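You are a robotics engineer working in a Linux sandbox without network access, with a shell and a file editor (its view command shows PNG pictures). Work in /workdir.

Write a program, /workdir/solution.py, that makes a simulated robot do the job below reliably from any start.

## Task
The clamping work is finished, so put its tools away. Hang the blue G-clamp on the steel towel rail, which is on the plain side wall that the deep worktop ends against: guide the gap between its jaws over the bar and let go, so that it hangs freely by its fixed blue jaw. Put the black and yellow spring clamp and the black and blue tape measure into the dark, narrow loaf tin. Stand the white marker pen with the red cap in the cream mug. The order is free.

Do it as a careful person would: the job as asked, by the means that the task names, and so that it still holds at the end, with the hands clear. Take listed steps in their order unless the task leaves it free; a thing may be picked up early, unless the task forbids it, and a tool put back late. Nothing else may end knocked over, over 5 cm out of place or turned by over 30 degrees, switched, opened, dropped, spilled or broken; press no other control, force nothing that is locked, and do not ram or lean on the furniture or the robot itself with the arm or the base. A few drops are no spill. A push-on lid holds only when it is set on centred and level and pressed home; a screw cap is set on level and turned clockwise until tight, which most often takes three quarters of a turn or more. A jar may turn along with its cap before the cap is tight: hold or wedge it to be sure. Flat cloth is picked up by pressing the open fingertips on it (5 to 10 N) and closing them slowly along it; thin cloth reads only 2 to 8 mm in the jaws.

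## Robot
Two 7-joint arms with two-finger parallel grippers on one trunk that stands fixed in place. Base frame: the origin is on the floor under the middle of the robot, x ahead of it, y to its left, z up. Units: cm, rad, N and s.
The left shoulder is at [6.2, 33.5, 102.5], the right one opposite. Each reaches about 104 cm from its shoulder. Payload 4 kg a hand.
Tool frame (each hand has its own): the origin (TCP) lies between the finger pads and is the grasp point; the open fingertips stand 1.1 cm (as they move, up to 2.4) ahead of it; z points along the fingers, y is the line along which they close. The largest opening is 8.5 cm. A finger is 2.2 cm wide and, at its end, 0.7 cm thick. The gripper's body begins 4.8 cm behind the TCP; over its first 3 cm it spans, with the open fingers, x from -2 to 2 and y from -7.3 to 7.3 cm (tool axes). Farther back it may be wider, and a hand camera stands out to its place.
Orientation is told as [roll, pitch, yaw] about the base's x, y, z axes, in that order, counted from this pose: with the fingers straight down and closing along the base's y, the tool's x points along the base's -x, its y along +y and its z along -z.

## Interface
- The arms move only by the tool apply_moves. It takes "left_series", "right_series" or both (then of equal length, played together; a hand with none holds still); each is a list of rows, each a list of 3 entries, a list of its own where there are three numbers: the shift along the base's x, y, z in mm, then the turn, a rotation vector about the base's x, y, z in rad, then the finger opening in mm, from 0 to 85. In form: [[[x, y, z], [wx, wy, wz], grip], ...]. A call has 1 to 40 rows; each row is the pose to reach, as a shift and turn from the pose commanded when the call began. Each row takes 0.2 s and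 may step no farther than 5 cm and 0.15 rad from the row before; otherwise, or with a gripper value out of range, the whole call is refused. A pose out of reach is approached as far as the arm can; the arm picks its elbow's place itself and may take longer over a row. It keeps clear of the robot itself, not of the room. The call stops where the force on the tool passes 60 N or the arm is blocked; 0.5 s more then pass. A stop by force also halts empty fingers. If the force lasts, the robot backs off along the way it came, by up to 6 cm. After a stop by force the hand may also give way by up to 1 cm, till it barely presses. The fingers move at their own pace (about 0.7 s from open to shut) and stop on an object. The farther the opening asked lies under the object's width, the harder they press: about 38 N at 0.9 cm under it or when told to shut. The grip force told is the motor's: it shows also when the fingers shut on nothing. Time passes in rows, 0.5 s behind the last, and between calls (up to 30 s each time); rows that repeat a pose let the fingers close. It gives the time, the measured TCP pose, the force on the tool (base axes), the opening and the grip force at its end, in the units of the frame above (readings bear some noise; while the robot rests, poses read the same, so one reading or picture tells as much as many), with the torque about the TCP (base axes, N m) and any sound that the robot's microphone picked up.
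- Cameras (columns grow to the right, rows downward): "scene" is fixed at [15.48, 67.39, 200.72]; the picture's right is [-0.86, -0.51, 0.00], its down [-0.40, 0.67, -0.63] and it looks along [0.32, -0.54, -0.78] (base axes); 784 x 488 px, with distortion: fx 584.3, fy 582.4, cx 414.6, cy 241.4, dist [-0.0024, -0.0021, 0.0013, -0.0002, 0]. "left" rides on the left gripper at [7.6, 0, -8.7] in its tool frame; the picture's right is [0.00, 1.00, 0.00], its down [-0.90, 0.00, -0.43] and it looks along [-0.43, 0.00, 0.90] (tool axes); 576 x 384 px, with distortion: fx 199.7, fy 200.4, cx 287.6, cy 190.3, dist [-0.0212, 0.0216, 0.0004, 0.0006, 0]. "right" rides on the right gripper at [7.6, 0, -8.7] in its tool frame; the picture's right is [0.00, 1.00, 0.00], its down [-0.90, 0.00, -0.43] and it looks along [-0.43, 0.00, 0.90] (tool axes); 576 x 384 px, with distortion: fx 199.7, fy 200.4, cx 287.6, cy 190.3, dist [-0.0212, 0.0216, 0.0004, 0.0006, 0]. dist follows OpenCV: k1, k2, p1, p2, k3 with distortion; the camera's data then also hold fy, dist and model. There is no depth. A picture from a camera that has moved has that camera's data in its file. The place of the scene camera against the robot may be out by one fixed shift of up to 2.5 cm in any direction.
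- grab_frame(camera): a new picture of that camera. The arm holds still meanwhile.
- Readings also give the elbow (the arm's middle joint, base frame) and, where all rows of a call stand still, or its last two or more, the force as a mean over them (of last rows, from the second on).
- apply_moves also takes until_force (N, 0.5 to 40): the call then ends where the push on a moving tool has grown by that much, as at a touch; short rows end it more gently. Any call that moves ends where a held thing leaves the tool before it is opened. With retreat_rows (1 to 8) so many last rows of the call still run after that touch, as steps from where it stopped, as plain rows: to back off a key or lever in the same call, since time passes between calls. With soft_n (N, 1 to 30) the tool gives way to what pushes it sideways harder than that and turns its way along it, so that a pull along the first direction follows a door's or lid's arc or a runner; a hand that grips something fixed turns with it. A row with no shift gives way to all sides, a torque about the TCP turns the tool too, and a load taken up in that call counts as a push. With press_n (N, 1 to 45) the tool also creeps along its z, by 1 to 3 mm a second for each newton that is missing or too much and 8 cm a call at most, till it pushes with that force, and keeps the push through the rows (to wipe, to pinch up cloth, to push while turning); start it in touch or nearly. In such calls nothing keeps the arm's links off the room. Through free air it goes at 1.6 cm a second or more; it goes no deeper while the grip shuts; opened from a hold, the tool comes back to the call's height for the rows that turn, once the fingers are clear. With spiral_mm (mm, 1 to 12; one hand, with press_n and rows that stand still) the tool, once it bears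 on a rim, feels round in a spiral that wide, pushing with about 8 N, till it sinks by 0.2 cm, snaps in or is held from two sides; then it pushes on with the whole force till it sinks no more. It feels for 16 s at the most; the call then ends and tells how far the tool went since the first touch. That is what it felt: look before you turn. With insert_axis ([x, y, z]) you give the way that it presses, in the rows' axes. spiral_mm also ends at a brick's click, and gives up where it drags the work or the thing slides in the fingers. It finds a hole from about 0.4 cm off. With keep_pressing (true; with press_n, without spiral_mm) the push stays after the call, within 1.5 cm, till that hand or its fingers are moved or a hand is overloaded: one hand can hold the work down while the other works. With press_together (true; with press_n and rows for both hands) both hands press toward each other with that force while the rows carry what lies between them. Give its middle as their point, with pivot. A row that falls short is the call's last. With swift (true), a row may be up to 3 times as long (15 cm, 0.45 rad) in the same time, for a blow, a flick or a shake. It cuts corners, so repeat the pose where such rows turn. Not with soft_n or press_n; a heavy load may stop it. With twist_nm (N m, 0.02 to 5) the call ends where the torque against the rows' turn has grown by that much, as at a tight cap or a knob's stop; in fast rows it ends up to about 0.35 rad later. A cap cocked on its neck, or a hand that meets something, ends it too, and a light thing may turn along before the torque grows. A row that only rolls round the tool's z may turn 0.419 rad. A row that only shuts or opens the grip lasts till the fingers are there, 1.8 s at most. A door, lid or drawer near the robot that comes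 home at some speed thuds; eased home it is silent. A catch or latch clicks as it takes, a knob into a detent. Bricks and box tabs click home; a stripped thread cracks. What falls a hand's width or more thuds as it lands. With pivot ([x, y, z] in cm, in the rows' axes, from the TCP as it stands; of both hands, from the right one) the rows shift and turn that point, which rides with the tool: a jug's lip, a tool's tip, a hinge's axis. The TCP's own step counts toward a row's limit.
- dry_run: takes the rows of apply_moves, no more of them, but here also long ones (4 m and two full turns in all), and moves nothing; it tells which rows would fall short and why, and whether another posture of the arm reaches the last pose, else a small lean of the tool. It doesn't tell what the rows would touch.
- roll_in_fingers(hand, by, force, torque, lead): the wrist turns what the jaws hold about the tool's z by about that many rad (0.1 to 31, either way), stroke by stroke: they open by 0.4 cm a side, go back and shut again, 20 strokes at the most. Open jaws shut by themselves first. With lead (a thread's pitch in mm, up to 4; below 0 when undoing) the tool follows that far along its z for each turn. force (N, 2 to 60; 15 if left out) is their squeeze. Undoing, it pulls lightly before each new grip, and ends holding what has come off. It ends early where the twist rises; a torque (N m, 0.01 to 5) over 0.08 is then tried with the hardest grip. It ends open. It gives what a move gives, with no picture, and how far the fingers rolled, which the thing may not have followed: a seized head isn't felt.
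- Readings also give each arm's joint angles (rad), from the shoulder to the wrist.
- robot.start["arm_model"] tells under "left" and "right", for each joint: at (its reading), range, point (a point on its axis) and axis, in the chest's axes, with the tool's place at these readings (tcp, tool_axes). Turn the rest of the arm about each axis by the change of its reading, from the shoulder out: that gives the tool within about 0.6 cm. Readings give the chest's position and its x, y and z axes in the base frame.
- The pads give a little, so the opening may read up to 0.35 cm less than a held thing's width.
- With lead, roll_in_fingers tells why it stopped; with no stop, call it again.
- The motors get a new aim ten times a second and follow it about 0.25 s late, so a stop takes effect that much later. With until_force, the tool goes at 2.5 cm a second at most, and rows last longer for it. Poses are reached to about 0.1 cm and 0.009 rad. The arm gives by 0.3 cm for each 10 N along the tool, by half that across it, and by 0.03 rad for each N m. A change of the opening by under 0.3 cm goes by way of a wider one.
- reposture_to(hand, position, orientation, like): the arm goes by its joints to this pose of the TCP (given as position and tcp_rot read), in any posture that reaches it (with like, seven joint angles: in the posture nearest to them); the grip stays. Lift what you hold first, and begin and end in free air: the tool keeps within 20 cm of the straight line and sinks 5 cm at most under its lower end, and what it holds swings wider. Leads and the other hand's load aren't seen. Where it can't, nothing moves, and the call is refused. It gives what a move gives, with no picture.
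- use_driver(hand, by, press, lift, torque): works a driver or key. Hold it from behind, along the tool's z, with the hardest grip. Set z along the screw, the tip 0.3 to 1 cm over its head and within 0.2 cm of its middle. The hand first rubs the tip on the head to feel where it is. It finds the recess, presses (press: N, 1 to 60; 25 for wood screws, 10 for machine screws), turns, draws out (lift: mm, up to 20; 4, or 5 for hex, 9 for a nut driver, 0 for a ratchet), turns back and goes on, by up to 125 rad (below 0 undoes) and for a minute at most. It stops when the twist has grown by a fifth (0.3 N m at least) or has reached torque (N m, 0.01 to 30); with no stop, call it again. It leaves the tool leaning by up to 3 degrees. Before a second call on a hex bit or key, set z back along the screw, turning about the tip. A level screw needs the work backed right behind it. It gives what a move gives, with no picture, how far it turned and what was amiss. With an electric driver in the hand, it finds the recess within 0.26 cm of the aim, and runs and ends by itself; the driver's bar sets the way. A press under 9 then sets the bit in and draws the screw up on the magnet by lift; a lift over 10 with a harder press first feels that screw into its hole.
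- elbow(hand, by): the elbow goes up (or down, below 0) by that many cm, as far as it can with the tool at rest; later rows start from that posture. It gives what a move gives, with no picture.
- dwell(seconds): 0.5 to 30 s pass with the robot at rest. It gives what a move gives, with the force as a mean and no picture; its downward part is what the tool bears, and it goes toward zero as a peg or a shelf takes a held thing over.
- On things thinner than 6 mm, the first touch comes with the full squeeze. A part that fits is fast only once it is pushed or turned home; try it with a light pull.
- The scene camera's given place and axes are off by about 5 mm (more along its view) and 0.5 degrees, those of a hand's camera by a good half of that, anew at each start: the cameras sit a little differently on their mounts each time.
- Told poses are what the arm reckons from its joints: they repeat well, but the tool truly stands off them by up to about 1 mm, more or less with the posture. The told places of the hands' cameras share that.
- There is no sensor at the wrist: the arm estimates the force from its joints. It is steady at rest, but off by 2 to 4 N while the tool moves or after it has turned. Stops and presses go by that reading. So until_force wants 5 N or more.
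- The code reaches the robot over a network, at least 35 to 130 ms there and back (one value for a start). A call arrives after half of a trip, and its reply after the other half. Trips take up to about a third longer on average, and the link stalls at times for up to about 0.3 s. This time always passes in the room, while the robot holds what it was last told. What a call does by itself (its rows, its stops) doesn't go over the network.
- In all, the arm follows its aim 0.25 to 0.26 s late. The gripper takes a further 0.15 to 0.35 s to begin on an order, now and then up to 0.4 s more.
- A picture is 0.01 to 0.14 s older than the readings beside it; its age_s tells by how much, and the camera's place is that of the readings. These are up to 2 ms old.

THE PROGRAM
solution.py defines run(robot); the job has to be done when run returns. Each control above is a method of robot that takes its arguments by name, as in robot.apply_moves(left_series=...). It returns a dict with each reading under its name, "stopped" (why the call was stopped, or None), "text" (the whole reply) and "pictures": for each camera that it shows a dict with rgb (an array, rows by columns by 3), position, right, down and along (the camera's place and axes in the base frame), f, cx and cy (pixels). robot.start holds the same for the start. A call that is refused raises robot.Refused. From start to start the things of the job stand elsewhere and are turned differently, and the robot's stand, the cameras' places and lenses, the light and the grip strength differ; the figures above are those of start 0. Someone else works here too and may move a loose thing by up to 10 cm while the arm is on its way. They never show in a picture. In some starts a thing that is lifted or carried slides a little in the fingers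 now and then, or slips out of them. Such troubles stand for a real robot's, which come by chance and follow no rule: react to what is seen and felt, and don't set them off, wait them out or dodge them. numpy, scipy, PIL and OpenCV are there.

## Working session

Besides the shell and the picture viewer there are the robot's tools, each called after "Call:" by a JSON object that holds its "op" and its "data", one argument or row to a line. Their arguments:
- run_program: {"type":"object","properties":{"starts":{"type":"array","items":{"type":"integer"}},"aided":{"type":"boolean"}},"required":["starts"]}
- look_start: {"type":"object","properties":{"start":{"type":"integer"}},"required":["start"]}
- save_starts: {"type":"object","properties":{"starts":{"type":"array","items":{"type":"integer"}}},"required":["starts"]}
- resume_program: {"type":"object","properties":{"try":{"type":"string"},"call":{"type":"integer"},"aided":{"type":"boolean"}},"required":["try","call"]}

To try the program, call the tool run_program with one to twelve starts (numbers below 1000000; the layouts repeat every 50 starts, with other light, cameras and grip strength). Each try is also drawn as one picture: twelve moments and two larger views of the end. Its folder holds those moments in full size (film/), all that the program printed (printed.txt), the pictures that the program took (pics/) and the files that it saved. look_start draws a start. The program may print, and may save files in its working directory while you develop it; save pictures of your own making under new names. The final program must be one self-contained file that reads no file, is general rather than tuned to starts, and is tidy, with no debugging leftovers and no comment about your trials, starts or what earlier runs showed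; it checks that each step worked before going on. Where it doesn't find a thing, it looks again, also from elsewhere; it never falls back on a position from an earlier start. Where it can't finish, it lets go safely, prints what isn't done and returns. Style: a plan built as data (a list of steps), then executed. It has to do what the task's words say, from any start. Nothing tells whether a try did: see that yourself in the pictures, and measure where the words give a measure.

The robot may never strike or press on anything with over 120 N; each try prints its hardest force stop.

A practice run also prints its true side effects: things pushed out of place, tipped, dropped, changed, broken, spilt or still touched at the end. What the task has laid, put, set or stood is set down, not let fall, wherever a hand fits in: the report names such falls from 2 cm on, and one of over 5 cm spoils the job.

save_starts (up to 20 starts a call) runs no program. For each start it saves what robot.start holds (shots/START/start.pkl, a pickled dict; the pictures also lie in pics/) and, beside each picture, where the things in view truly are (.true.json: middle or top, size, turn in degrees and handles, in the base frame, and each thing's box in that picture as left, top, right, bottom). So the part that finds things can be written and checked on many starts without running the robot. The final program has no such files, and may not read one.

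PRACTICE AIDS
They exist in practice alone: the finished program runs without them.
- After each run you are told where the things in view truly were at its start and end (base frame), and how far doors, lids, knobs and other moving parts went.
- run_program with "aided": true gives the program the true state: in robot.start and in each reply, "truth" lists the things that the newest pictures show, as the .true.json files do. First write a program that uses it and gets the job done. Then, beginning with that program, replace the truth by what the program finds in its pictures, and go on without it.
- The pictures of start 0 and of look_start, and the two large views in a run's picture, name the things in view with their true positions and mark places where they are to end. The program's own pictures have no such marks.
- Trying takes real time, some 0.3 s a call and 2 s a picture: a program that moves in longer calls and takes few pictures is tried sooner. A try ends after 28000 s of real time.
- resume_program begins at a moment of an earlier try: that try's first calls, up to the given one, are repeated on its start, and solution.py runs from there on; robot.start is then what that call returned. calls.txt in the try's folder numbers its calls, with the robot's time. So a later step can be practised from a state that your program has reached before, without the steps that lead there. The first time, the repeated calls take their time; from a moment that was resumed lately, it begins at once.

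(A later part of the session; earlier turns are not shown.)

```bash
cd /workdir && cat src/j_job.py
```

```text
# ------------------------------------------------------------------ the job

TOUCH = 9.0
ATTEMPTS = 5
RAIL_LOOKS = [(48, (0, 0.8, 0.6)), (34, (0.3, 1, 0.1)), (32, (-0.3, 0.5, 1)), (36, (-0.3, 1, 0.4)), (36, (0.3, 0.7, 0.8))]
HOME_LOOKS = {RAIL: [(0.8, 1, 0.3), (-0.8, 1, 0.3)], TIN: [(0, 0, 1), (0.3, 0.2, 1)], MUG: [(0.4, 0, 1), (-0.4, 0, 1)]}
# How far beyond its reckoned place of rest a load is lowered, and how far before it a touch is taken for that place.
LANDINGS = {RAIL: (1.5, 1.3), TIN: (0.7, 1.5), MUG: (1.2, 2.5), SPARE_PLACE: (2.0, 5.0)}
SQUARE = np.array([(x, y, 0) for x in (-1, 0, 1) for y in (-1, 0, 1)], float)


class Job:
    """Carries out the steps of the plan."""

    def __init__(self, robot):
        self.rig, self.scene = Rig(robot), Scene()
        self.planner, self.eyes = Planner(self.rig, self.scene), Eyes(self.rig, self.scene)
        self.ways_out = {hand: [] for hand in HANDS}
        self.rough, self.landings = {}, []

    def carry_out(self, step):
        """Tries a step until it works, and tells whether it did."""
        for _ in range(ATTEMPTS):
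            try:
                for hand in HANDS:
                    self.withdraw(hand)
                step.action(self, *step.subjects)
                return True
            except Setback as setback:
                print(f"{step.title}: {setback}")
                if isinstance(setback, Dropped):
                    self.scene.last_seen[setback.name] = setback.pose
                if isinstance(setback, DeadEnd):
                    break
        return False

    # Moving

    def is_near(self, stroke):
        distance, angle = apart(self.rig.tool(stroke.hand), stroke.keys[0])
        return distance < 4 and angle < 0.25 and abs(self.rig.joints(stroke.hand) - stroke.posture).max() < 0.4

    def go(self, stroke):
        """Brings a hand to the beginning of a stroke."""
        if self.is_near(stroke):
            if max(np.array(apart(self.rig.tool(stroke.hand), stroke.keys[0])) * [1, 15]) > 0.3:
                self.rig.slide(stroke.hand, stroke.keys[:1])
            return
        route = self.planner.route(stroke.hand, stroke.posture)
        if route is None:
            raise Setback(f"no free way was found for the {stroke.hand} arm")
        self.rig.swing(stroke.hand, route, stroke.keys[0])

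    def park(self, hand):
        """Parks an arm, and first the other one if that is in its way."""
        if self.planner.route(hand, PARKED) is None:
            self.go(self.planner.parked[other(hand)])
        self.go(self.planner.parked[hand])

    def open_free_hands(self):
        for hand in HANDS:
            if hand not in self.rig.loads:
                self.rig.set_grip(hand, WIDE_OPEN)

    def feel(self, hand, pose, leeway=0.5, step=1.0, touch=TOUCH):
        """Moves in where it may touch, noting the way out; a touch is welcome only within leeway of the pose."""
        self.ways_out[hand].insert(0, self.rig.tool(hand))
        touched = self.rig.slide(hand, [pose], step, touch)
        short = apart(self.rig.tool(hand), pose)[0]
        if touched and short > leeway:
            raise Setback(f"the {hand} hand met something {short:.1f} cm before its aim")
        return touched

    def withdraw(self, hand):
        """Takes a hand's way out; if that is cut short, its end is kept for one more try."""
        way = self.ways_out[hand]
        if way:
            self.ways_out[hand] = way[1:][-1:]
            self.rig.slide(hand, way, step=1.5)
            self.ways_out[hand] = []

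    def view(self, points, distance, direction, leeway=np.pi, **options):
        """Takes a picture of the points with the hand that is best placed for it, an empty one if possible."""
        self.open_free_hands()
        strokes = [self.planner.viewpoint(hand, points, distance, direction, leeway) for hand in HANDS]
        weights = {hand: SHAPES[load.name].weight for hand, load in self.rig.loads.items()}
        stroke = min(filter(None, strokes), key=lambda stroke: stroke.cost + 0.4 * weights.get(stroke.hand, 0), default=None)
        if stroke:
            self.go(stroke)
            return self.rig.look(stroke.hand, **options)

    # Finding things

    def survey(self):
        """Gets a rough idea of the room from the scene camera, with the arms in two places."""
        for _ in range(2):
            picture = self.rig.look("scene")
            self.eyes.scan(picture, WITHIN_REACH)
            if self.scene.rail is None:
                self.eyes.add_rail_view(picture, afresh=True)
            self.stand_clear()
        self.rough = dict(self.scene.poses)

    def look_round(self):
        """Seeks the rail with the hands' cameras, from the middle of the room outward."""
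        for heading in np.radians([-60, -110, -20, 60, 110, 20]):
            outward = turn(Z, heading)
            points = carry(shift(30, 0, 110) @ outward @ shift(55 * X), 15 * SQUARE)
            picture = self.view(points, 55, 0.8 * Z - outward[:3, 0], masking_loads=True)
            if picture and self.eyes.add_rail_view(picture, afresh=True):
                return
        raise Setback("the rail was not seen in any direction")

    def locate_rail(self):
        """Fixes the rail from three near views."""
        if not self.eyes.rail_views:
            self.look_round()
        good = 0
        for distance, direction in RAIL_LOOKS:
            picture = self.view(self.scene.landmarks(RAIL), distance, self.scene.rail[:3, :3] @ direction, masking_loads=True)
            if picture and self.eyes.add_rail_view(picture, afresh=good < 2):
                good += 1
            if good == 3:
                self.scene.doubted.discard(RAIL)
                return
        self.eyes.rail_views = []
        raise Setback("the hands' cameras did not bear out the place of the rail")

    def locate(self, name):
        """Fixes a resting thing from above, searching for it if it is not where it was thought to be."""
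        if name == RAIL:
            return self.locate_rail()
        for place in self.search_places(name):
            if name in self.scene.poses:
                picture = self.view(self.scene.landmarks(name), 32, Z, leeway=0.6)
            else:
                picture = self.view(np.r_[place, WORKTOP] + 12 * SQUARE, 42, Z)
            if picture is None:
                continue
            if name in self.scene.poses and self.eyes.spot(name, picture).match < SURE:
                self.scene.forget(name)
            self.eyes.scan(picture, place + 28 * SQUARE[:, :2])
            if name in self.eyes.refresh(picture):
                return
        raise DeadEnd(f"the {name} was not found")

    def search_places(self, name):
        """Where to look for a thing: where it is thought to be, else ever farther from where it was last seen."""
        known = [self.scene.last_seen[name]] if name in self.scene.last_seen else list(self.scene.poses.values())
        origin = np.mean([pose[:2, 3] for pose in known] or [(60, 0)], axis=0)
        places = [origin] + sorted(WITHIN_REACH, key=lambda place: np.linalg.norm(place - origin))
        if name not in self.scene.poses:
            self.eyes.scan(self.rig.look("scene"), WITHIN_REACH)
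        for _ in range(8):
            yield self.scene.poses[name][:2, 3] if name in self.scene.poses else places.pop(0)

    def check_place(self, name, pictures):
        """Makes sure that a thing still rests where it did, with the scene camera if the pictures do not show it."""
        stays = self.eyes.confirm(name, pictures, 1.0)
        if stays is None:
            stays = self.eyes.confirm(name, [self.rig.look("scene")], 2.2)
        if stays is False:
            self.scene.doubted.add(name)
            raise Setback(f"the {name} is no longer where it was")

    def locate_things(self):
        """Fixes every thing with a hand's camera, and learns from that how far the scene camera is out."""
        self.scene.doubted |= set(SEEK_ORDER)
        for name in sorted(SEEK_ORDER, key=lambda name: (name not in self.scene.poses, name != TIN)):
            if name in self.scene.doubted:
                self.locate(name)
            errors = [self.scene.poses[each][:3, 3] - pose[:3, 3] for each, pose in self.rough.items()
                      if each in self.scene.poses and each not in self.scene.doubted]
            if len(errors) > 2:
                self.rig.scene_shift = np.median(errors, axis=0) * [1, 1, 0]

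    # Taking hold

    def hover(self, name, home):
        """Brings a hand over a thing and looks, until the planned grasp fits what it sees."""
        for _ in range(4):
            stroke, hold = self.planner.pick(name, home)
            planned = self.scene.poses[name]
            self.park(other(stroke.hand))
            self.go(stroke)
            picture = self.rig.look(stroke.hand)
            self.eyes.refresh(picture, reach=35)
            sighting = self.eyes.spot(name, picture)
            if sighting.match < SURE or sighting.visible < 0.5:
                self.locate(name)
                continue
            self.scene.move(name, sighting.pose)
            stroke.keys = sighting.pose @ inverse(planned) @ stroke.keys
            if displacement(SHAPES[name], planned, sighting.pose) < 2 and self.planner.still_clear(stroke, name):
                return stroke, hold
        raise Setback(f"the {name} was never where the hand had aimed")

    def pinch(self, stroke, name):
        """Shuts the fingers, and opens them again if they do not stop at the thing's width."""
        self.rig.set_grip(stroke.hand, 0.0)
        width = self.rig.opening(stroke.hand)
        if not -0.75 < width - stroke.width < 0.6:
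            self.rig.set_grip(stroke.hand, stroke.opening)
            raise Setback(f"the fingers shut to {width:.1f} cm where the {name} should be {stroke.width:.1f} cm wide")
        return width

    def fetch(self, name, home):
        """Picks a thing up from the worktop."""
        self.scene.doubted.add(name)
        self.open_free_hands()
        stroke, hold = self.hover(name, home)
        hand, (_, near, grasp, *rising, high) = stroke.hand, stroke.keys
        self.rig.set_grip(hand, stroke.opening)
        self.feel(hand, near)
        self.check_place(name, [self.rig.look(hand)])
        self.planner.tried_holds.append((name, hold))
        self.feel(hand, grasp, leeway=0.7, step=0.4)
        width = self.pinch(stroke, name)
        self.scene.spare_places[name] = self.scene.poses.pop(name)
        self.rig.loads[hand] = Load(name, hold)
        self.ways_out[hand] = [high]
        self.rig.slide(hand, rising, step=1.0)
        if abs(self.rig.opening(hand) - width) > 0.45:
            self.rig.slide(hand, rising[::-1] + [grasp], 1.0, TOUCH)
            del self.rig.loads[hand]
            self.rig.set_grip(hand, stroke.opening)
            raise Setback(f"the {name} turned in the fingers and was laid down again")
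        self.withdraw(hand)

    def hand_over(self, giving, taking, hold):
        """Passes a thing to the other hand, for a grasp that suits its home."""
        giver, taker = giving.hand, taking.hand
        name, planned = self.rig.loads[giver].name, taking.keys[1] @ hold
        self.open_free_hands()
        self.go(giving)
        self.go(taking)
        self.eyes.fit_load(giver, [self.rig.look(hand) for hand in HANDS])
        if displacement(SHAPES[name], planned, self.rig.held(giver)) > 3:
            raise Setback(f"the {name} has shifted in the fingers")
        before, grasp = self.rig.held(giver) @ inverse(planned) @ taking.keys
        self.rig.set_grip(taker, taking.opening)
        self.feel(taker, before)
        self.feel(taker, grasp, leeway=0.8)
        self.pinch(taking, name)
        self.rig.loads = {taker: Load(name, hold)}
        self.ways_out = {taker: [], giver: [giving.keys[1]]}
        self.rig.set_grip(giver, giving.opening)
        self.withdraw(giver)

    # Putting down

    def plan_delivery(self, home):
        """The stroke that takes the load home, after passing it between the hands where that is better."""
        for passes_left in (2, 1, 0):
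            hand, = self.rig.loads
            self.park(other(hand))
            self.eyes.fit_load(hand, [self.rig.look(hand)])
            stroke = self.planner.place(hand, home)
            limit = stroke.cost if stroke else np.inf
            passing = self.planner.handover(hand, home, limit) if passes_left and limit > HANDOVER_COST + 1.5 else None
            if not passing:
                break
            self.hand_over(*passing)
        if not stroke:
            raise DeadEnd(f"the {hand} hand has no way to the {home} in this grasp")
        return stroke

    def post_watcher(self, stroke, home):
        """Has the free hand look across the plane in which the load can slip, at the load and its home."""
        watcher, load = other(stroke.hand), self.rig.loads[stroke.hand]
        points = np.vstack([carry(self.rig.held(stroke.hand), SHAPES[load.name].middles[::2]), self.scene.landmarks(home)])
        across = stroke.keys[0][:3, 1] * [1, 1, 0]
        across *= np.sign(across @ (self.rig.arms[watcher].shoulder - points.mean(axis=0)))
        self.open_free_hands()
        post = self.planner.viewpoint(watcher, points, 36, across + 0.9 * Z, beside=stroke)
        if post:
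            self.go(post)

    def line_up(self, stroke, home):
        """Brings the load before its home and corrects its aim by what the cameras show there."""
        hand = stroke.hand
        self.go(stroke)
        if home in SHAPES:
            self.post_watcher(stroke, home)
        for _ in range(4):
            pictures = [self.rig.look(each) for each in HANDS]
            self.eyes.fit_load(hand, pictures)
            if home in SHAPES:
                self.check_place(home, pictures)
            stroke = self.planner.place(hand, home, stroke)
            if not stroke:
                raise Setback(f"the {hand} hand has no way to the {home} any more")
            arrived = self.is_near(stroke)
            self.go(stroke)
            if arrived:
                return stroke
        raise Setback("the load kept shifting in the fingers")

    def let_go(self, stroke, home):
        """Lowers the load until it is borne, opens the fingers and draws the hand back."""
        hand, (_, entry, low, rest, back, away) = stroke.hand, stroke.keys
        name, (beyond, early) = self.rig.loads[hand].name, LANDINGS[home]
        early += 0.6 * self.landings.count(name) * (home != RAIL)
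        self.landings.append(name)
        self.scene.doubted.add(home)
        self.feel(hand, entry)
        self.feel(hand, low)
        borne = self.feel(hand, shift(-beyond * Z) @ rest, leeway=beyond + early, step=0.2, touch=6.0)
        if home == RAIL and not borne:
            raise Setback("the rail did not take the clamp's weight")
        if home in SHAPES:
            self.check_place(home, [self.rig.look(each) for each in HANDS])
        self.scene.doubted.discard(home)
        self.scene.poses[name] = self.scene.last_seen[name] = self.rig.held(hand)
        self.scene.homes[name] = home
        del self.rig.loads[hand]
        self.ways_out[hand] = [self.rig.tool(hand) @ inverse(rest) @ back, away]
        self.rig.set_grip(hand, stroke.opening)
        self.withdraw(hand)

    def deliver(self, home):
        self.let_go(self.line_up(self.plan_delivery(home), home), home)

    def is_home(self, name, home):
        """Looks whether a thing that was last seen near its home is there, from a second side if need be."""
        frame = self.scene.rail if home == RAIL else self.scene.poses[home]
        if name in self.scene.last_seen and np.linalg.norm((self.scene.last_seen[name] - frame)[:2, 3]) < 16:
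            for direction in HOME_LOOKS[home]:
                points = self.scene.landmarks(name if home == RAIL and name in self.scene.poses else home)
                picture = self.view(points, 30, frame[:3, :3] @ direction)
                if picture and self.eyes.at_home(name, home, picture):
                    return True
        self.scene.forget(name)
        return False

    # The steps of the plan

    def put_away(self, name, home):
        if home in self.scene.doubted or (home in SHAPES and home not in self.scene.poses):
            self.locate(home)
        if not self.rig.loads:
            if (name in self.scene.homes or name not in self.scene.poses) and self.is_home(name, home):
                return
            if name in self.scene.doubted or name not in self.scene.poses:
                self.locate(name)
            self.fetch(name, home)
        self.deliver(home)
        if not self.is_home(name, home):
            raise Setback(f"the pictures do not show the {name} at the {home}")

    def empty_hands(self):
        """Sets down what is still held, where it was taken from."""
        for name in [load.name for load in self.rig.loads.values()]:
            self.deliver(SPARE_PLACE)
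            self.scene.forget(name)

    def stand_clear(self):
        for hand in HANDS:
            self.park(hand)


@dataclass
class Step:
    title: str
    action: callable
    subjects: tuple = ()


PLAN = [
    Step("survey the room", Job.survey),
    Step("locate the towel rail", Job.locate_rail),
    Step("locate the things on the worktop", Job.locate_things),
    Step("hang the G-clamp on the towel rail", Job.put_away, (G_CLAMP, RAIL)),
    Step("put the spring clamp into the loaf tin", Job.put_away, (SPRING_CLAMP, TIN)),
    Step("put the tape measure into the loaf tin", Job.put_away, (TAPE, TIN)),
    Step("stand the marker pen in the mug", Job.put_away, (MARKER, MUG)),
    Step("take the hands clear", Job.stand_clear),
]
LET_GO_SAFELY = Step("set down what is held", Job.empty_hands)


def run(robot):
    job, waiting = Job(robot), PLAN
    for _ in range(3):
        failed = []
        for step in waiting:
            if not job.carry_out(step):
                failed.append(step)
                if not job.carry_out(LET_GO_SAFELY):
                    print("Not done:", "; ".join(each.title for each in [LET_GO_SAFELY] + waiting[waiting.index(step):]))
                    return
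        if not failed:
            print("All the tools are put away.")
            return
        waiting = [step for step in PLAN if step in failed or step is PLAN[-1]]
    print("Not done:", "; ".join(step.title for step in failed))
```

```bash
cd /workdir && cat src/h_planner.py
```

```text
# ------------------------------------------------------------------ planning

PARKED = np.array([0, -0.25, 0, 1.25, 0, 1.85, 1.6])
PLAY = 2.0
HANDOVER_COST = 2.5
EASY_SQUEEZE = 13.0


def opening_for(width):
    """How far the fingers open to take or release something so wide."""
    return np.minimum(width + PLAY, WIDE_OPEN)


@dataclass
class Grasps:
    """Tool poses in a thing's frame, with the width that each pinches."""
    tools: np.ndarray
    widths: np.ndarray
    costs: np.ndarray

    def __getitem__(self, index):
        return Grasps(self.tools[index], self.widths[index], self.costs[index])

    @property
    def openings(self):
        return opening_for(self.widths)

    def strain(self, shape, poses):
        """Cost of the squeeze that keeps the thing from turning in each grasp; the poses broadcast against the grasps.

        Flat pads resist a turn in the thing's own plane far better than one out of it.
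        """
        pads = self.tools[:, :3, 3] + (fingertip(self.widths) - 1.2)[:, None] * self.tools[:, :3, 2]
        x, y, _ = (shape.balance - pads).T * shape.weight / EASY_SQUEEZE
        up = np.moveaxis(poses[..., 2, :3], -1, 0)
        return (x * x + y * y) * up[2] ** 2 + (0.3 * (x * up[1] - y * up[0])) ** 2

    def pull(self, shape, poses):
        """Cost of the share of the thing's weight that draws it out toward the fingertips."""
        down = -(poses[..., 2, :3] * self.tools[:, :3, 2]).sum(axis=-1)
        return shape.weight * np.maximum(down - 0.3, 0)


def site_grasps(shape):
    """Every approach to every site that keeps the open hand off the thing, with each one's bite."""
    angle, flip = combinations(np.radians(np.arange(0, 360, 12)), [0, np.pi])
    rows = []
    for site in shape.sites:
        frame = facing(site.point, Z if abs(site.closing[2]) < 0.5 else X, site.closing) @ turn(Z, -np.pi / 2)
        tools = frame @ turn(Y, angle) @ turn(Z, flip) @ shift(0, 0, site.bite - fingertip(site.width))
        balls = np.vstack([finger_balls(opening_for(site.width)), HAND_BODY])
        free = clearance(tools[:, None] @ shift(-np.arange(0, 6, 0.7)[:, None] * Z), balls, shape.solids(np.eye(4))).min(axis=1)
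        rows += [(tool, site.width, site.cost + 0.5 * max(0.6 - room, 0), site.bite) for tool, room in zip(tools, free) if room > 0.15]
    tools, widths, costs, bites = map(np.array, zip(*rows))
    return Grasps(tools, widths, costs), bites


def hand_gaps(first, second):
    """Clearance between two hands on one thing, for each pair of their grasps."""
    a, b = ([carry_balls(tool, hand_balls(opening)) for tool, opening in zip(each.tools, each.openings)] for each in (first, second))
    starts, b = np.cumsum([0] + [len(balls) for balls in b[:-1]]), np.vstack(b)
    return np.array([np.minimum.reduceat(Cluster(balls).distance(b[:, :3]) - b[:, 3], starts) for balls in a])


def cheapest_path(nodes, costs, true_cost):
    """The nodes on the cheapest way from the first to the second; only edges that come into question are worked out."""
    checked = set()
    for _ in range(1500):
        before, path = dijkstra(costs, indices=0, return_predecessors=True)[1], [1]
        while path[0] > 0:
            path.insert(0, before[path[0]])
        if path[0] < 0:
            break
        unchecked = sorted(set(zip(path, path[1:])) - checked, key=min)
        if not unchecked:
            return nodes[path]
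        a, b = unchecked[0]
        costs[a, b] = costs[b, a] = true_cost(nodes[a], nodes[b])
        checked |= {(a, b), (b, a)}
    return None


@dataclass
class Stroke:
    """Straight moves of one hand through its key poses, begun in a given posture."""
    hand: str
    keys: np.ndarray
    posture: np.ndarray
    width: float
    cost: float = 0.0
    index: int = 0

    @property
    def opening(self):
        return opening_for(self.width)


@dataclass
class Options:
    """Many possible strokes: their costs so far, the widths that they pinch, and a way to get their key poses."""
    costs: np.ndarray
    widths: np.ndarray
    keys: callable


class Planner:
    """Chooses grasps, places, viewpoints and ways that the arms can reach without touching anything."""

    def __init__(self, rig, scene):
        self.rig, self.scene = rig, scene
        self.random = np.random.default_rng(0)
        self.site_grasps = {name: site_grasps(shape) for name, shape in SHAPES.items() if shape.sites}
        self.onward, self.tried_holds = {}, []
        self.waypoints = {hand: PARKED[None] for hand in HANDS}
        self.parked = {hand: Stroke(hand, arm.chain(PARKED[None])[2], PARKED, WIDE_OPEN) for hand, arm in rig.arms.items()}

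    def _usual_room(self, hand):
        """The room as it is while the other arm is parked."""
        return self.scene.room() + [Cluster(self.sweep(self.parked[other(hand)]) + [0, 0, 0, 3])]

    def _present_room(self, hand):
        return self.scene.room() + [Cluster(self.rig.cluster(other(hand)).balls + [0, 0, 0, 3])]

    def _mount(self, hand):
        return Box(shift(self.rig.arms[hand].shoulder - 10 * Z), (7, 7, 18))

    def _postures(self, hand, keys, solids):
        """For each series of tool poses, the cost of the best way to hold the arm, and its first posture."""
        arm = self.rig.arms[hand]
        q = arm.postures(keys.reshape(-1, 4, 4)).reshape(keys.shape[:2] + (-1, 7))
        links = arm.links(arm.chain(q[:, :, :len(arm.SWIVELS)])[0])
        room = np.tile(gap(links, arm.RADII, solids, care=8.0).min(axis=1), 4)
        margin = arm.margin(q).min(axis=1)
        jump = abs(np.diff(q, axis=1)).max(axis=(1, 3), initial=0)
        change = abs(q[:, 0] - self.rig.joints(hand))
        costs = (0.3 * np.tile(arm.SWIVELS, 4) ** 2 + 0.4 * np.sqrt(change.max(axis=-1)) + 0.03 * change.sum(axis=-1)
                 + 2 * np.maximum(0.45 - margin, 0) + 0.1 * (8 - room) + 0.3 * jump)
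        costs[(margin < 0.12) | (room < 2) | (jump > 1.0)] = np.inf
        best = costs.argmin(axis=1)
        return costs.min(axis=1), q[np.arange(len(q)), 0, best]

    def _rate(self, hand, options, solids, groups=None, room=None):
        """Total costs and postures of the options, worked out until each group's best is known."""
        arm, room = self.rig.arms[hand], room or self._usual_room(hand)
        groups = np.zeros(len(options.costs), int) if groups is None else groups
        waiting = np.argsort(options.costs)[:np.isfinite(options.costs).sum()]
        best, totals, postures = np.full(groups.max(initial=0) + 1, np.inf), np.full(len(groups), np.inf), {}
        for _ in range(60):
            batch, waiting = waiting[:250], waiting[250:]
            if not len(batch):
                break
            keys = options.keys(batch)
            steps = keys[:, :-1, None] + np.diff(keys, axis=1)[:, :, None] * np.arange(3)[:, None, None] / 3
            steps = np.concatenate([steps.reshape(len(keys), -1, 4, 4), keys[:, -1:]], axis=1)
            free = np.where(arm.slack(arm.wrists(keys)).min(axis=1) > 1.2, 1.5, -1.0)
            for balls, against, spare, chosen in [(HAND_BODY, room + solids + [self._mount(hand)], 0.7, True)] + [
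                    (finger_balls(opening_for(width)), self.scene.fittings() + solids, 0.0, options.widths[batch] == width)
                    for width in np.unique(options.widths[batch])]:
                chosen = chosen & (free > 0.2)
                free[chosen] = np.minimum(free[chosen], clearance(steps[chosen], balls, against, 2.2).min(axis=1) - spare)
            batch, keys, free = (each[free > 0.2] for each in (batch, keys, free))
            if len(batch):
                costs, q = self._postures(hand, keys, room + solids)
                totals[batch] = options.costs[batch] + costs + 0.6 * (1.5 - free) ** 2
                postures.update(zip(batch, q))
                np.minimum.at(best, groups[batch], totals[batch])
                waiting = waiting[options.costs[waiting] + 0.5 < best[groups[waiting]]]
        return totals, postures

    def _traced(self, hand, keys, q, solids):
        """The exact first posture, if the arm can follow the keys from it."""
        arm = self.rig.arms[hand]
        q, reached = arm.follow(q, keys[0], rounds=8)
        way = [q]
        for pose in [pose for a, b in zip(keys, keys[1:]) for pose in between(a, b, 3.0, 0.15)]:
            q, arrived = arm.follow(q, pose)
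            way.append(q)
            reached &= arrived
        places, _, poses = arm.chain(np.array(way))
        room = min(gap(arm.links(places), arm.RADII, solids).min(), arm.own_gap(places, poses, self.rig.burden(hand)).min())
        return way[0] if reached and arm.margin(np.array(way)).min() > 0.06 and room > 1 else None

    def _strokes(self, hand, options, totals, postures, room=None):
        """The rated options that bear a close check, best first."""
        for index in np.argsort(totals)[:min(25, np.isfinite(totals).sum())]:
            keys = options.keys(np.array([index]))[0]
            posture = self._traced(hand, keys, postures[index], room or self._usual_room(hand))
            if posture is not None:
                yield Stroke(hand, keys, posture, options.widths[index], totals[index], index)

    def _best(self, hand, options, solids, room):
        """The best of the options to which the arm has a way from where it is."""
        strokes = self._strokes(hand, options, *self._rate(hand, options, solids, room=room), room)
        return next((stroke for stroke in islice(strokes, 4) if self.route(hand, stroke.posture, rounds=1) is not None), None)

    def _pinches(self, name):
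        """Grasps from above with the fingertips just off the worktop: their tool poses, and how each holds the thing."""
        grasps, bites = self.site_grasps[name]
        tools = self.scene.poses[name] @ grasps.tools
        index, roll = combinations(np.flatnonzero((tools[:, 2, 2] < -0.55) & (abs(tools[:, 2, 1]) < 0.3)), np.radians(np.arange(-24, 25, 6)))
        grasps, tools = grasps[index], tools[index]
        points = tools[:, :3, 3] + (fingertip(grasps.widths) - bites[index])[:, None] * tools[:, :3, 2]
        faces = points[:, 2] + np.outer([-0.5, 0.5], grasps.widths * tools[:, 2, 1])
        tools = about(points, (roll - np.arcsin(tools[:, 2, 1]))[:, None] * unit(np.cross(tools[:, :3, 1], Z))) @ tools
        lowest = np.minimum(*[tools[:, 2, 3] + fingertip(opening) * tools[:, 2, 2] - 1.1 * abs(tools[:, 2, 0])
                              - (opening / 2 + 0.7) * abs(tools[:, 2, 1]) for opening in (grasps.widths, grasps.openings)])
        back = np.maximum(WORKTOP + 0.08 - lowest, 0) / -tools[:, 2, 2]
        tools, grasps.tools = (each @ shift(-back[:, None] * Z) for each in (tools, grasps.tools))
        tips = tools[:, 2, 3] + fingertip(grasps.widths) * tools[:, 2, 2] + np.outer([-0.5, 0.5], grasps.widths * tools[:, 2, 1])
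        bites = (faces - tips).min(axis=0) + 0.6 * abs(tools[:, 2, 0])
        grasps.costs += (2 * np.maximum(0.7 - bites, 0) ** 2 + (1 + 0.5 * SHAPES[name].weight) * abs(roll) + 0.5 * (1 + tools[:, 2, 2])
                         + sum(apart(grasps.tools, inverse(hold))[1] < 0.5 for each, hold in self.tried_holds if each == name))
        return tools[bites > -0.3], grasps[bites > -0.3]

    def _pick_options(self, hand, name):
        """Strokes that pinch and lift a thing. Where its weight would twist it, it is first reared up on its far end."""
        pose, shape, arm = self.scene.poses[name], SHAPES[name], self.rig.arms[hand]
        tools, holds = self._pinches(name)
        index, rear = combinations(np.arange(len(tools)), np.radians([0, 40, 65]))
        useful = (rear == 0) | (holds.strain(shape, pose)[index] > 1.2)
        tools, holds, rear = tools[index[useful]], holds[index[useful]], rear[useful]
        pads = tools[:, :3, 3] + tools[:, :3, 2]
        axes = unit(np.cross(Z, carry(pose, np.array([shape.balance]))[0] - pads))
        motions = np.stack([about(pads, share * rear[:, None] * axes) for share in (0, 1 / 3, 2 / 3, 1)], axis=1)
        sunk = WORKTOP - carry(motions @ pose, shape.corners[::3])[..., 2].min(axis=-1)
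        rising = shift((sunk - sunk[:, :1])[..., None] * Z) @ motions @ tools[:, None]
        keys = np.stack([arm.eased(shift(12 * Z) @ tools), tools @ shift(-5 * Z), *np.moveaxis(rising, 1, 0),
                         shift(3 * Z) @ rising[:, -1], arm.eased(shift(12 * Z) @ rising[:, -1])], axis=1)
        holds.costs += holds.strain(shape, motions[:, -1] @ pose) + 0.8 * rear
        return Options(holds.costs, holds.widths, lambda batch: keys[batch]), holds

    def _risk(self, name, grasps, poses):
        """Cost of the chance that a thing turns in the fingers, or slides out where it would fall badly."""
        return grasps.strain(SHAPES[name], poses) + 1.3 * self.scene.exposure(poses) * grasps.pull(SHAPES[name], poses)

    def _place_options(self, hand, name, goals, grasps):
        """Every goal with every grasp: the way in, and then the hand drawn back."""
        arm, count = self.rig.arms[hand], len(grasps.costs)
        costs = goals.costs[:, None] + grasps.costs + self._risk(name, grasps, goals.ways[:, -1:])
        costs[clearance(goals.ways[:, 0], SHAPES[name].balls, [self._mount(each) for each in HANDS]) < 1.5] = np.inf
        for key in (1, -1):
            costs[arm.slack(carry(goals.ways[:, key], arm.wrists(grasps.tools))) < 1.2] = np.inf
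        costs[carry(goals.ways[:, -1], arm.wrists(grasps.tools))[..., 2] < WORKTOP + 8] = np.inf

        def keys(batch):
            tools = goals.ways[batch // count] @ grasps.tools[batch % count, None]
            tools[:, 0] = arm.eased(tools[:, 0])
            return np.concatenate([tools, tools[:, [-1, 0]] @ shift(-5 * Z)], axis=1)

        return Options(costs.ravel(), np.tile(grasps.widths, len(goals.costs)), keys)

    def _direct_costs(self, hand, name, goals, grasps, each=True):
        """What it costs to bring the thing home in each grasp, or in the most promising ones."""
        groups = np.tile(np.arange(len(grasps.costs)), len(goals.costs))
        options = self._place_options(hand, name, goals, grasps)
        totals = self._rate(hand, options, self.scene.solids(name), groups * each)[0]
        return totals.reshape(-1, len(grasps.costs)).min(axis=0, initial=np.inf)

    def _passing_costs(self, name, grasps, onward):
        """What it costs to pass the thing from each grasp to each site grasp of the other hand, and go on."""
        gaps = hand_gaps(grasps, self.site_grasps[name][0])
        return np.where(gaps > 0.8, HANDOVER_COST + 0.5 * np.maximum(3 - gaps, 0) + onward, np.inf)

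    def _onward_costs(self, hand, name, home):
        """What it costs a hand to bring the thing home from each site grasp, with one more handover at most."""
        if (name, home) not in self.onward:
            grasps, goals = self.site_grasps[name][0], self.scene.goals(name, home)
            direct = {each: self._direct_costs(each, name, goals, grasps) for each in HANDS}
            self.onward[name, home] = {each: np.minimum(
                direct[each], grasps.costs + self._passing_costs(name, grasps, direct[other(each)]).min(axis=1)) for each in HANDS}
        return self.onward[name, home][hand]

    def pick(self, name, home, hands=HANDS):
        """The best stroke to pick a thing up for its way home, and how the thing will then sit in the tool."""
        goals, solids, rated, found = self.scene.goals(name, home), self.scene.solids(name), [], []
        self.onward.clear()
        for hand in hands:
            options, holds = self._pick_options(hand, name)
            holds.costs, postures = self._rate(hand, options, solids, np.arange(len(holds.costs)))
            rated.append((hand, options, holds, postures, np.argsort(holds.costs)[:min(120, np.isfinite(holds.costs).sum())]))
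        for passing in (False, True):
            for hand, options, holds, postures, good in [each for each in rated if len(each[-1])]:
                totals = np.full(len(holds.costs), np.inf)
                if passing:
                    onward = self._onward_costs(other(hand), name, home)
                    totals[good] = holds.costs[good] + self._passing_costs(name, holds[good], onward).min(axis=1)
                else:
                    totals[good] = self._direct_costs(hand, name, goals, holds[good], each=False)
                stroke = next(self._strokes(hand, options, totals, postures), None)
                if stroke:
                    found.append((stroke, inverse(holds.tools[stroke.index])))
            if any(stroke.cost < 2 * HANDOVER_COST for stroke, _ in found):
                break
        if not found:
            raise Setback(f"no grasp of the {name} leads to the {home}")
        return min(found, key=lambda each: each[0].cost)

    def still_clear(self, stroke, name):
        """Whether a stroke still keeps the hand off everything but the named thing."""
        way = np.concatenate([between(a, b, 1.0, 0.1) for a, b in zip(stroke.keys, stroke.keys[1:])])
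        balls = np.vstack([finger_balls(stroke.opening), HAND_BODY])
        return clearance(way, balls, self.scene.solids(name) + self.scene.fittings()).min() > 0

    def _present_grasp(self, hand):
        return Grasps(inverse(self.rig.loads[hand].pose)[None], np.array([self.rig.opening(hand)]), np.zeros(1))

    def place(self, hand, home, begun=None):
        """The best stroke that brings what the hand holds home, if there is one; a begun one is given up only for good reason."""
        name = self.rig.loads[hand].name
        options = self._place_options(hand, name, self.scene.goals(name, home), self._present_grasp(hand))
        if begun:
            options.costs[begun.index] -= 0.7
        return self._best(hand, options, self.scene.solids(name), self._present_room(hand))

    def handover(self, giver, home, limit=np.inf):
        """Strokes of giver and taker, and the thing's pose in the taker's tool, if that costs under the limit."""
        name, taker, grasp = self.rig.loads[giver].name, other(giver), self._present_grasp(giver)
        grasps = self.site_grasps[name][0]
        costs = self._passing_costs(name, grasp, self._onward_costs(taker, name, home))[0]
        room = self.scene.room() + [self.scene.no_fly()]
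        for index in np.argsort(costs)[:min(6, (costs < limit).sum())]:
            places = self.random.uniform([36, -25, 113], [80, 25, 128], (9000, 3))
            poses = shift(places) @ spin(Rotation.random(len(places), self.random).as_rotvec())
            pair = Grasps(np.array([grasp.tools[0], grasps.tools[index]]), np.array([grasp.widths[0], grasps.widths[index]]), None)
            totals = self._risk(name, pair, poses[:, None]).sum(axis=1) + self.scene.exposure(poses)
            keys = {giver: poses[:, None] @ pair.tools[0] @ shift(np.array([[0], [-8]]) * Z),
                    taker: poses[:, None] @ pair.tools[1] @ shift(np.array([[-8], [0]]) * Z)}
            for hand, arm in self.rig.arms.items():
                wrists = arm.wrists(keys[hand])
                totals += 0.06 * np.maximum(15 - wrists[:, 0, 1] * np.sign(arm.shoulder[1]), 0)
                totals[(arm.slack(wrists).min(axis=1) < 4) | (wrists[:, 0, 2] < WORKTOP + 20)] = np.inf
            totals[clearance(poses, SHAPES[name].balls, room) < 4] = np.inf
            chosen, postures = np.argsort(totals)[:min(200, np.isfinite(totals).sum())], {}
            for hand in HANDS:
                if len(chosen):
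                    costs_of_hand, postures[hand] = self._postures(hand, keys[hand][chosen], room)
                    totals[chosen] += costs_of_hand
            for i in np.argsort(totals[chosen])[:min(20, np.isfinite(totals[chosen]).sum())]:
                strokes = []
                for hand, width in zip((giver, taker), pair.widths):
                    beside = Cluster(self.rig.arms[other(hand)].balls(postures[other(hand)][i]) + [0, 0, 0, 4])
                    series = keys[hand][chosen[i]]
                    posture = self._traced(hand, series, postures[hand][i], room + [beside])
                    if posture is not None and clearance(series, hand_balls(opening_for(width)), room + [beside]).min() > 2:
                        strokes.append(Stroke(hand, series, posture, width))
                if len(strokes) == 2:
                    return strokes[0], strokes[1], inverse(pair.tools[1])
        return None

    def sweep(self, stroke):
        """Balls around all that an arm passes through in a stroke."""
        arm, q, balls = self.rig.arms[stroke.hand], stroke.posture, []
        for key in stroke.keys:
            q = arm.follow(q, key, rounds=8)[0]
            balls += [arm.balls(q), carry_balls(key, hand_balls(stroke.opening))]
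        return np.vstack(balls)

    def viewpoint(self, hand, points, distance, direction, leeway=np.pi, beside=None, count=5000):
        """A pose from which the hand's camera sees the points, from about the given distance and direction.

        leeway is the largest angle off that direction; beside is a stroke that the other arm is about to make.
        """
        arm, middle, burden = self.rig.arms[hand], points.mean(axis=0), self.rig.burden(hand)
        wanted = unit(unit(direction) + self.random.normal(size=(count, 3)) * self.random.uniform(0, 0.7, (count, 1)))
        reach = self.random.uniform(0.9, 1.3, count) + self.random.exponential(0.15, count)
        cameras = facing(middle + wanted * distance * reach[:, None], -wanted, self.random.normal(size=(count, 3)))
        cameras = cameras @ spin(self.random.uniform([-0.55, -0.4, 0], [0.05, 0.4, 0], (count, 3)))
        tools = cameras @ inverse(CAMERA_IN_TOOL)
        rival = self.sweep(beside) if beside else self.rig.cluster(other(hand)).balls
        rays = unit(carry(inverse(cameras), points))
        seen = (abs(rays[..., 0]) < 1.25 * rays[..., 2]) & (abs(rays[..., 1]) < 0.85 * rays[..., 2])
        seen &= ~hidden(CAMERA_IN_TOOL[None, :3, 3], carry(inverse(tools), points), burden)
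        seen &= ~hidden(cameras[:, :3, 3], points[None], rival[::2])
        askew = np.arccos(np.clip(wanted @ unit(direction), -1, 1))
        costs = 4 * (1 - seen.mean(axis=1)) + 1.5 * askew + 1.5 * reach + 0.3 * self._hazard(hand, tools)
        solids, room = self.scene.solids() + [self.scene.no_fly()], self._present_room(hand) + [Cluster(rival + [0, 0, 0, 7])]
        costs[(seen.mean(axis=1) < 0.5) | (askew > leeway) | (arm.slack(arm.wrists(tools)) < 3)] = np.inf
        fair = np.flatnonzero(np.isfinite(costs))
        costs[fair[clearance(tools[fair], burden, room + solids) < 3]] = np.inf
        options = Options(costs, np.full(count, self.rig.opening(hand)), lambda batch: tools[batch, None])
        return self._best(hand, options, solids, room)

    def _hazard(self, hand, tools):
        """How far each tool pose puts the load at risk; that counts most where it would fall badly."""
        load = self.rig.loads.get(hand)
        if not load:
            return np.zeros(tools.shape[:-2])
        shape, grasp, poses = SHAPES[load.name], self._present_grasp(hand), tools @ load.pose
        overtaxed = np.maximum(grasp.strain(shape, poses) - 1, 0)
        return 2 * overtaxed + 10 * self.scene.exposure(poses) * (overtaxed + grasp.pull(shape, poses))

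    def route(self, hand, goal, rounds=4):
        """Postures from the present one to the goal, between which the joints can go straight, if there are any."""
        arm, start, burden = self.rig.arms[hand], self.rig.joints(hand), self.rig.burden(hand)
        solids = self.scene.room() + self.scene.solids() + [self.rig.cluster(other(hand))]

        def room(q):
            places, _, poses = arm.chain(q)
            return np.min([gap(arm.links(places), arm.RADII, solids) - 1, arm.own_gap(places, poses, burden),
                           clearance(poses, burden, solids + [self.scene.no_fly(), self._mount(hand)])], axis=0)

        def hazard(q):
            return self._hazard(hand, arm.chain(q)[2])

        ends = np.array([start, goal])
        tight = room(ends)[:, None] - 0.3

        def effort(a, b):
            """The length of a straight piece, weighted by its hazard; zero if it is blocked."""
            way = np.linspace(a, b, 3 + int(abs(b - a).sum() / 0.08))
            passable = (room(way) > np.minimum((tight + 8 * cdist(ends, way, "chebyshev")).min(axis=0), 3.0)).all()
            return passable * (np.linalg.norm(b - a) * (1 + hazard(way).mean()) + 0.3)

        if 0 < effort(start, goal) < np.linalg.norm(goal - start) + 0.5:
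            return ends
        path = None
        for _ in range(rounds):
            samples = np.vstack([self.waypoints[hand], self._postures_near(hand, ends if path is None else path)])
            samples = samples[(arm.margin(samples) > 0.15) & (room(samples) > 3.2)]
            nodes = np.vstack([ends if path is None else np.vstack([ends, path[1:-1]]),
                               samples[np.argsort(hazard(samples) // 3, kind="stable")[:170]]])
            hazards = sum(hazard(nodes + share * (nodes[:, None] - nodes)) for share in (0.1, 0.3, 0.5)) / 8
            path = cheapest_path(nodes, cdist(nodes, nodes) * (1 + hazards + hazards.T) + 0.3, effort)
            if path is not None:
                self.waypoints[hand] = np.vstack([path[1:-1], self.waypoints[hand][:25]])
                if hazard(np.linspace(path[:-1], path[1:], 12)).max() < 3:
                    break
        return path

    def _postures_near(self, hand, way, count=900):
        """Random postures about a way: drawn toward the open air, to just above its start or to just short of its end."""
        arm, legs = self.rig.arms[hand], self.random.integers(len(way) - 1, size=count)
        samples = way[legs] + (way[legs + 1] - way[legs]) * self.random.uniform(-0.4, 1.4, (count, 1)).clip(0, 1)
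        samples += self.random.normal(size=samples.shape) * self.random.uniform(0, 0.9, (count, 1)) ** 2
        poses = arm.chain(samples)[2]
        open_air = self.random.normal(arm.shoulder * [1, 0.6, 1] + [35, 0, 35], 14, (count, 3))
        poses[:, :3, 3] += self.random.uniform(-0.3, 1, (count, 1)).clip(0) * (open_air - poses[:, :3, 3])
        first, last = arm.chain(way[[0, -1]])[2]
        poses[::5, :3, 3] = self.random.normal(first[:3, 3] + 9 * Z, 4, (count // 5, 3))
        poses[1::15] = shift(self.random.normal(4 * Z, 5, (count // 15, 3))) @ last @ shift(-14 * Z)
        samples[1::15] = way[-1]
        return arm.follow(samples, poses)[0]
```

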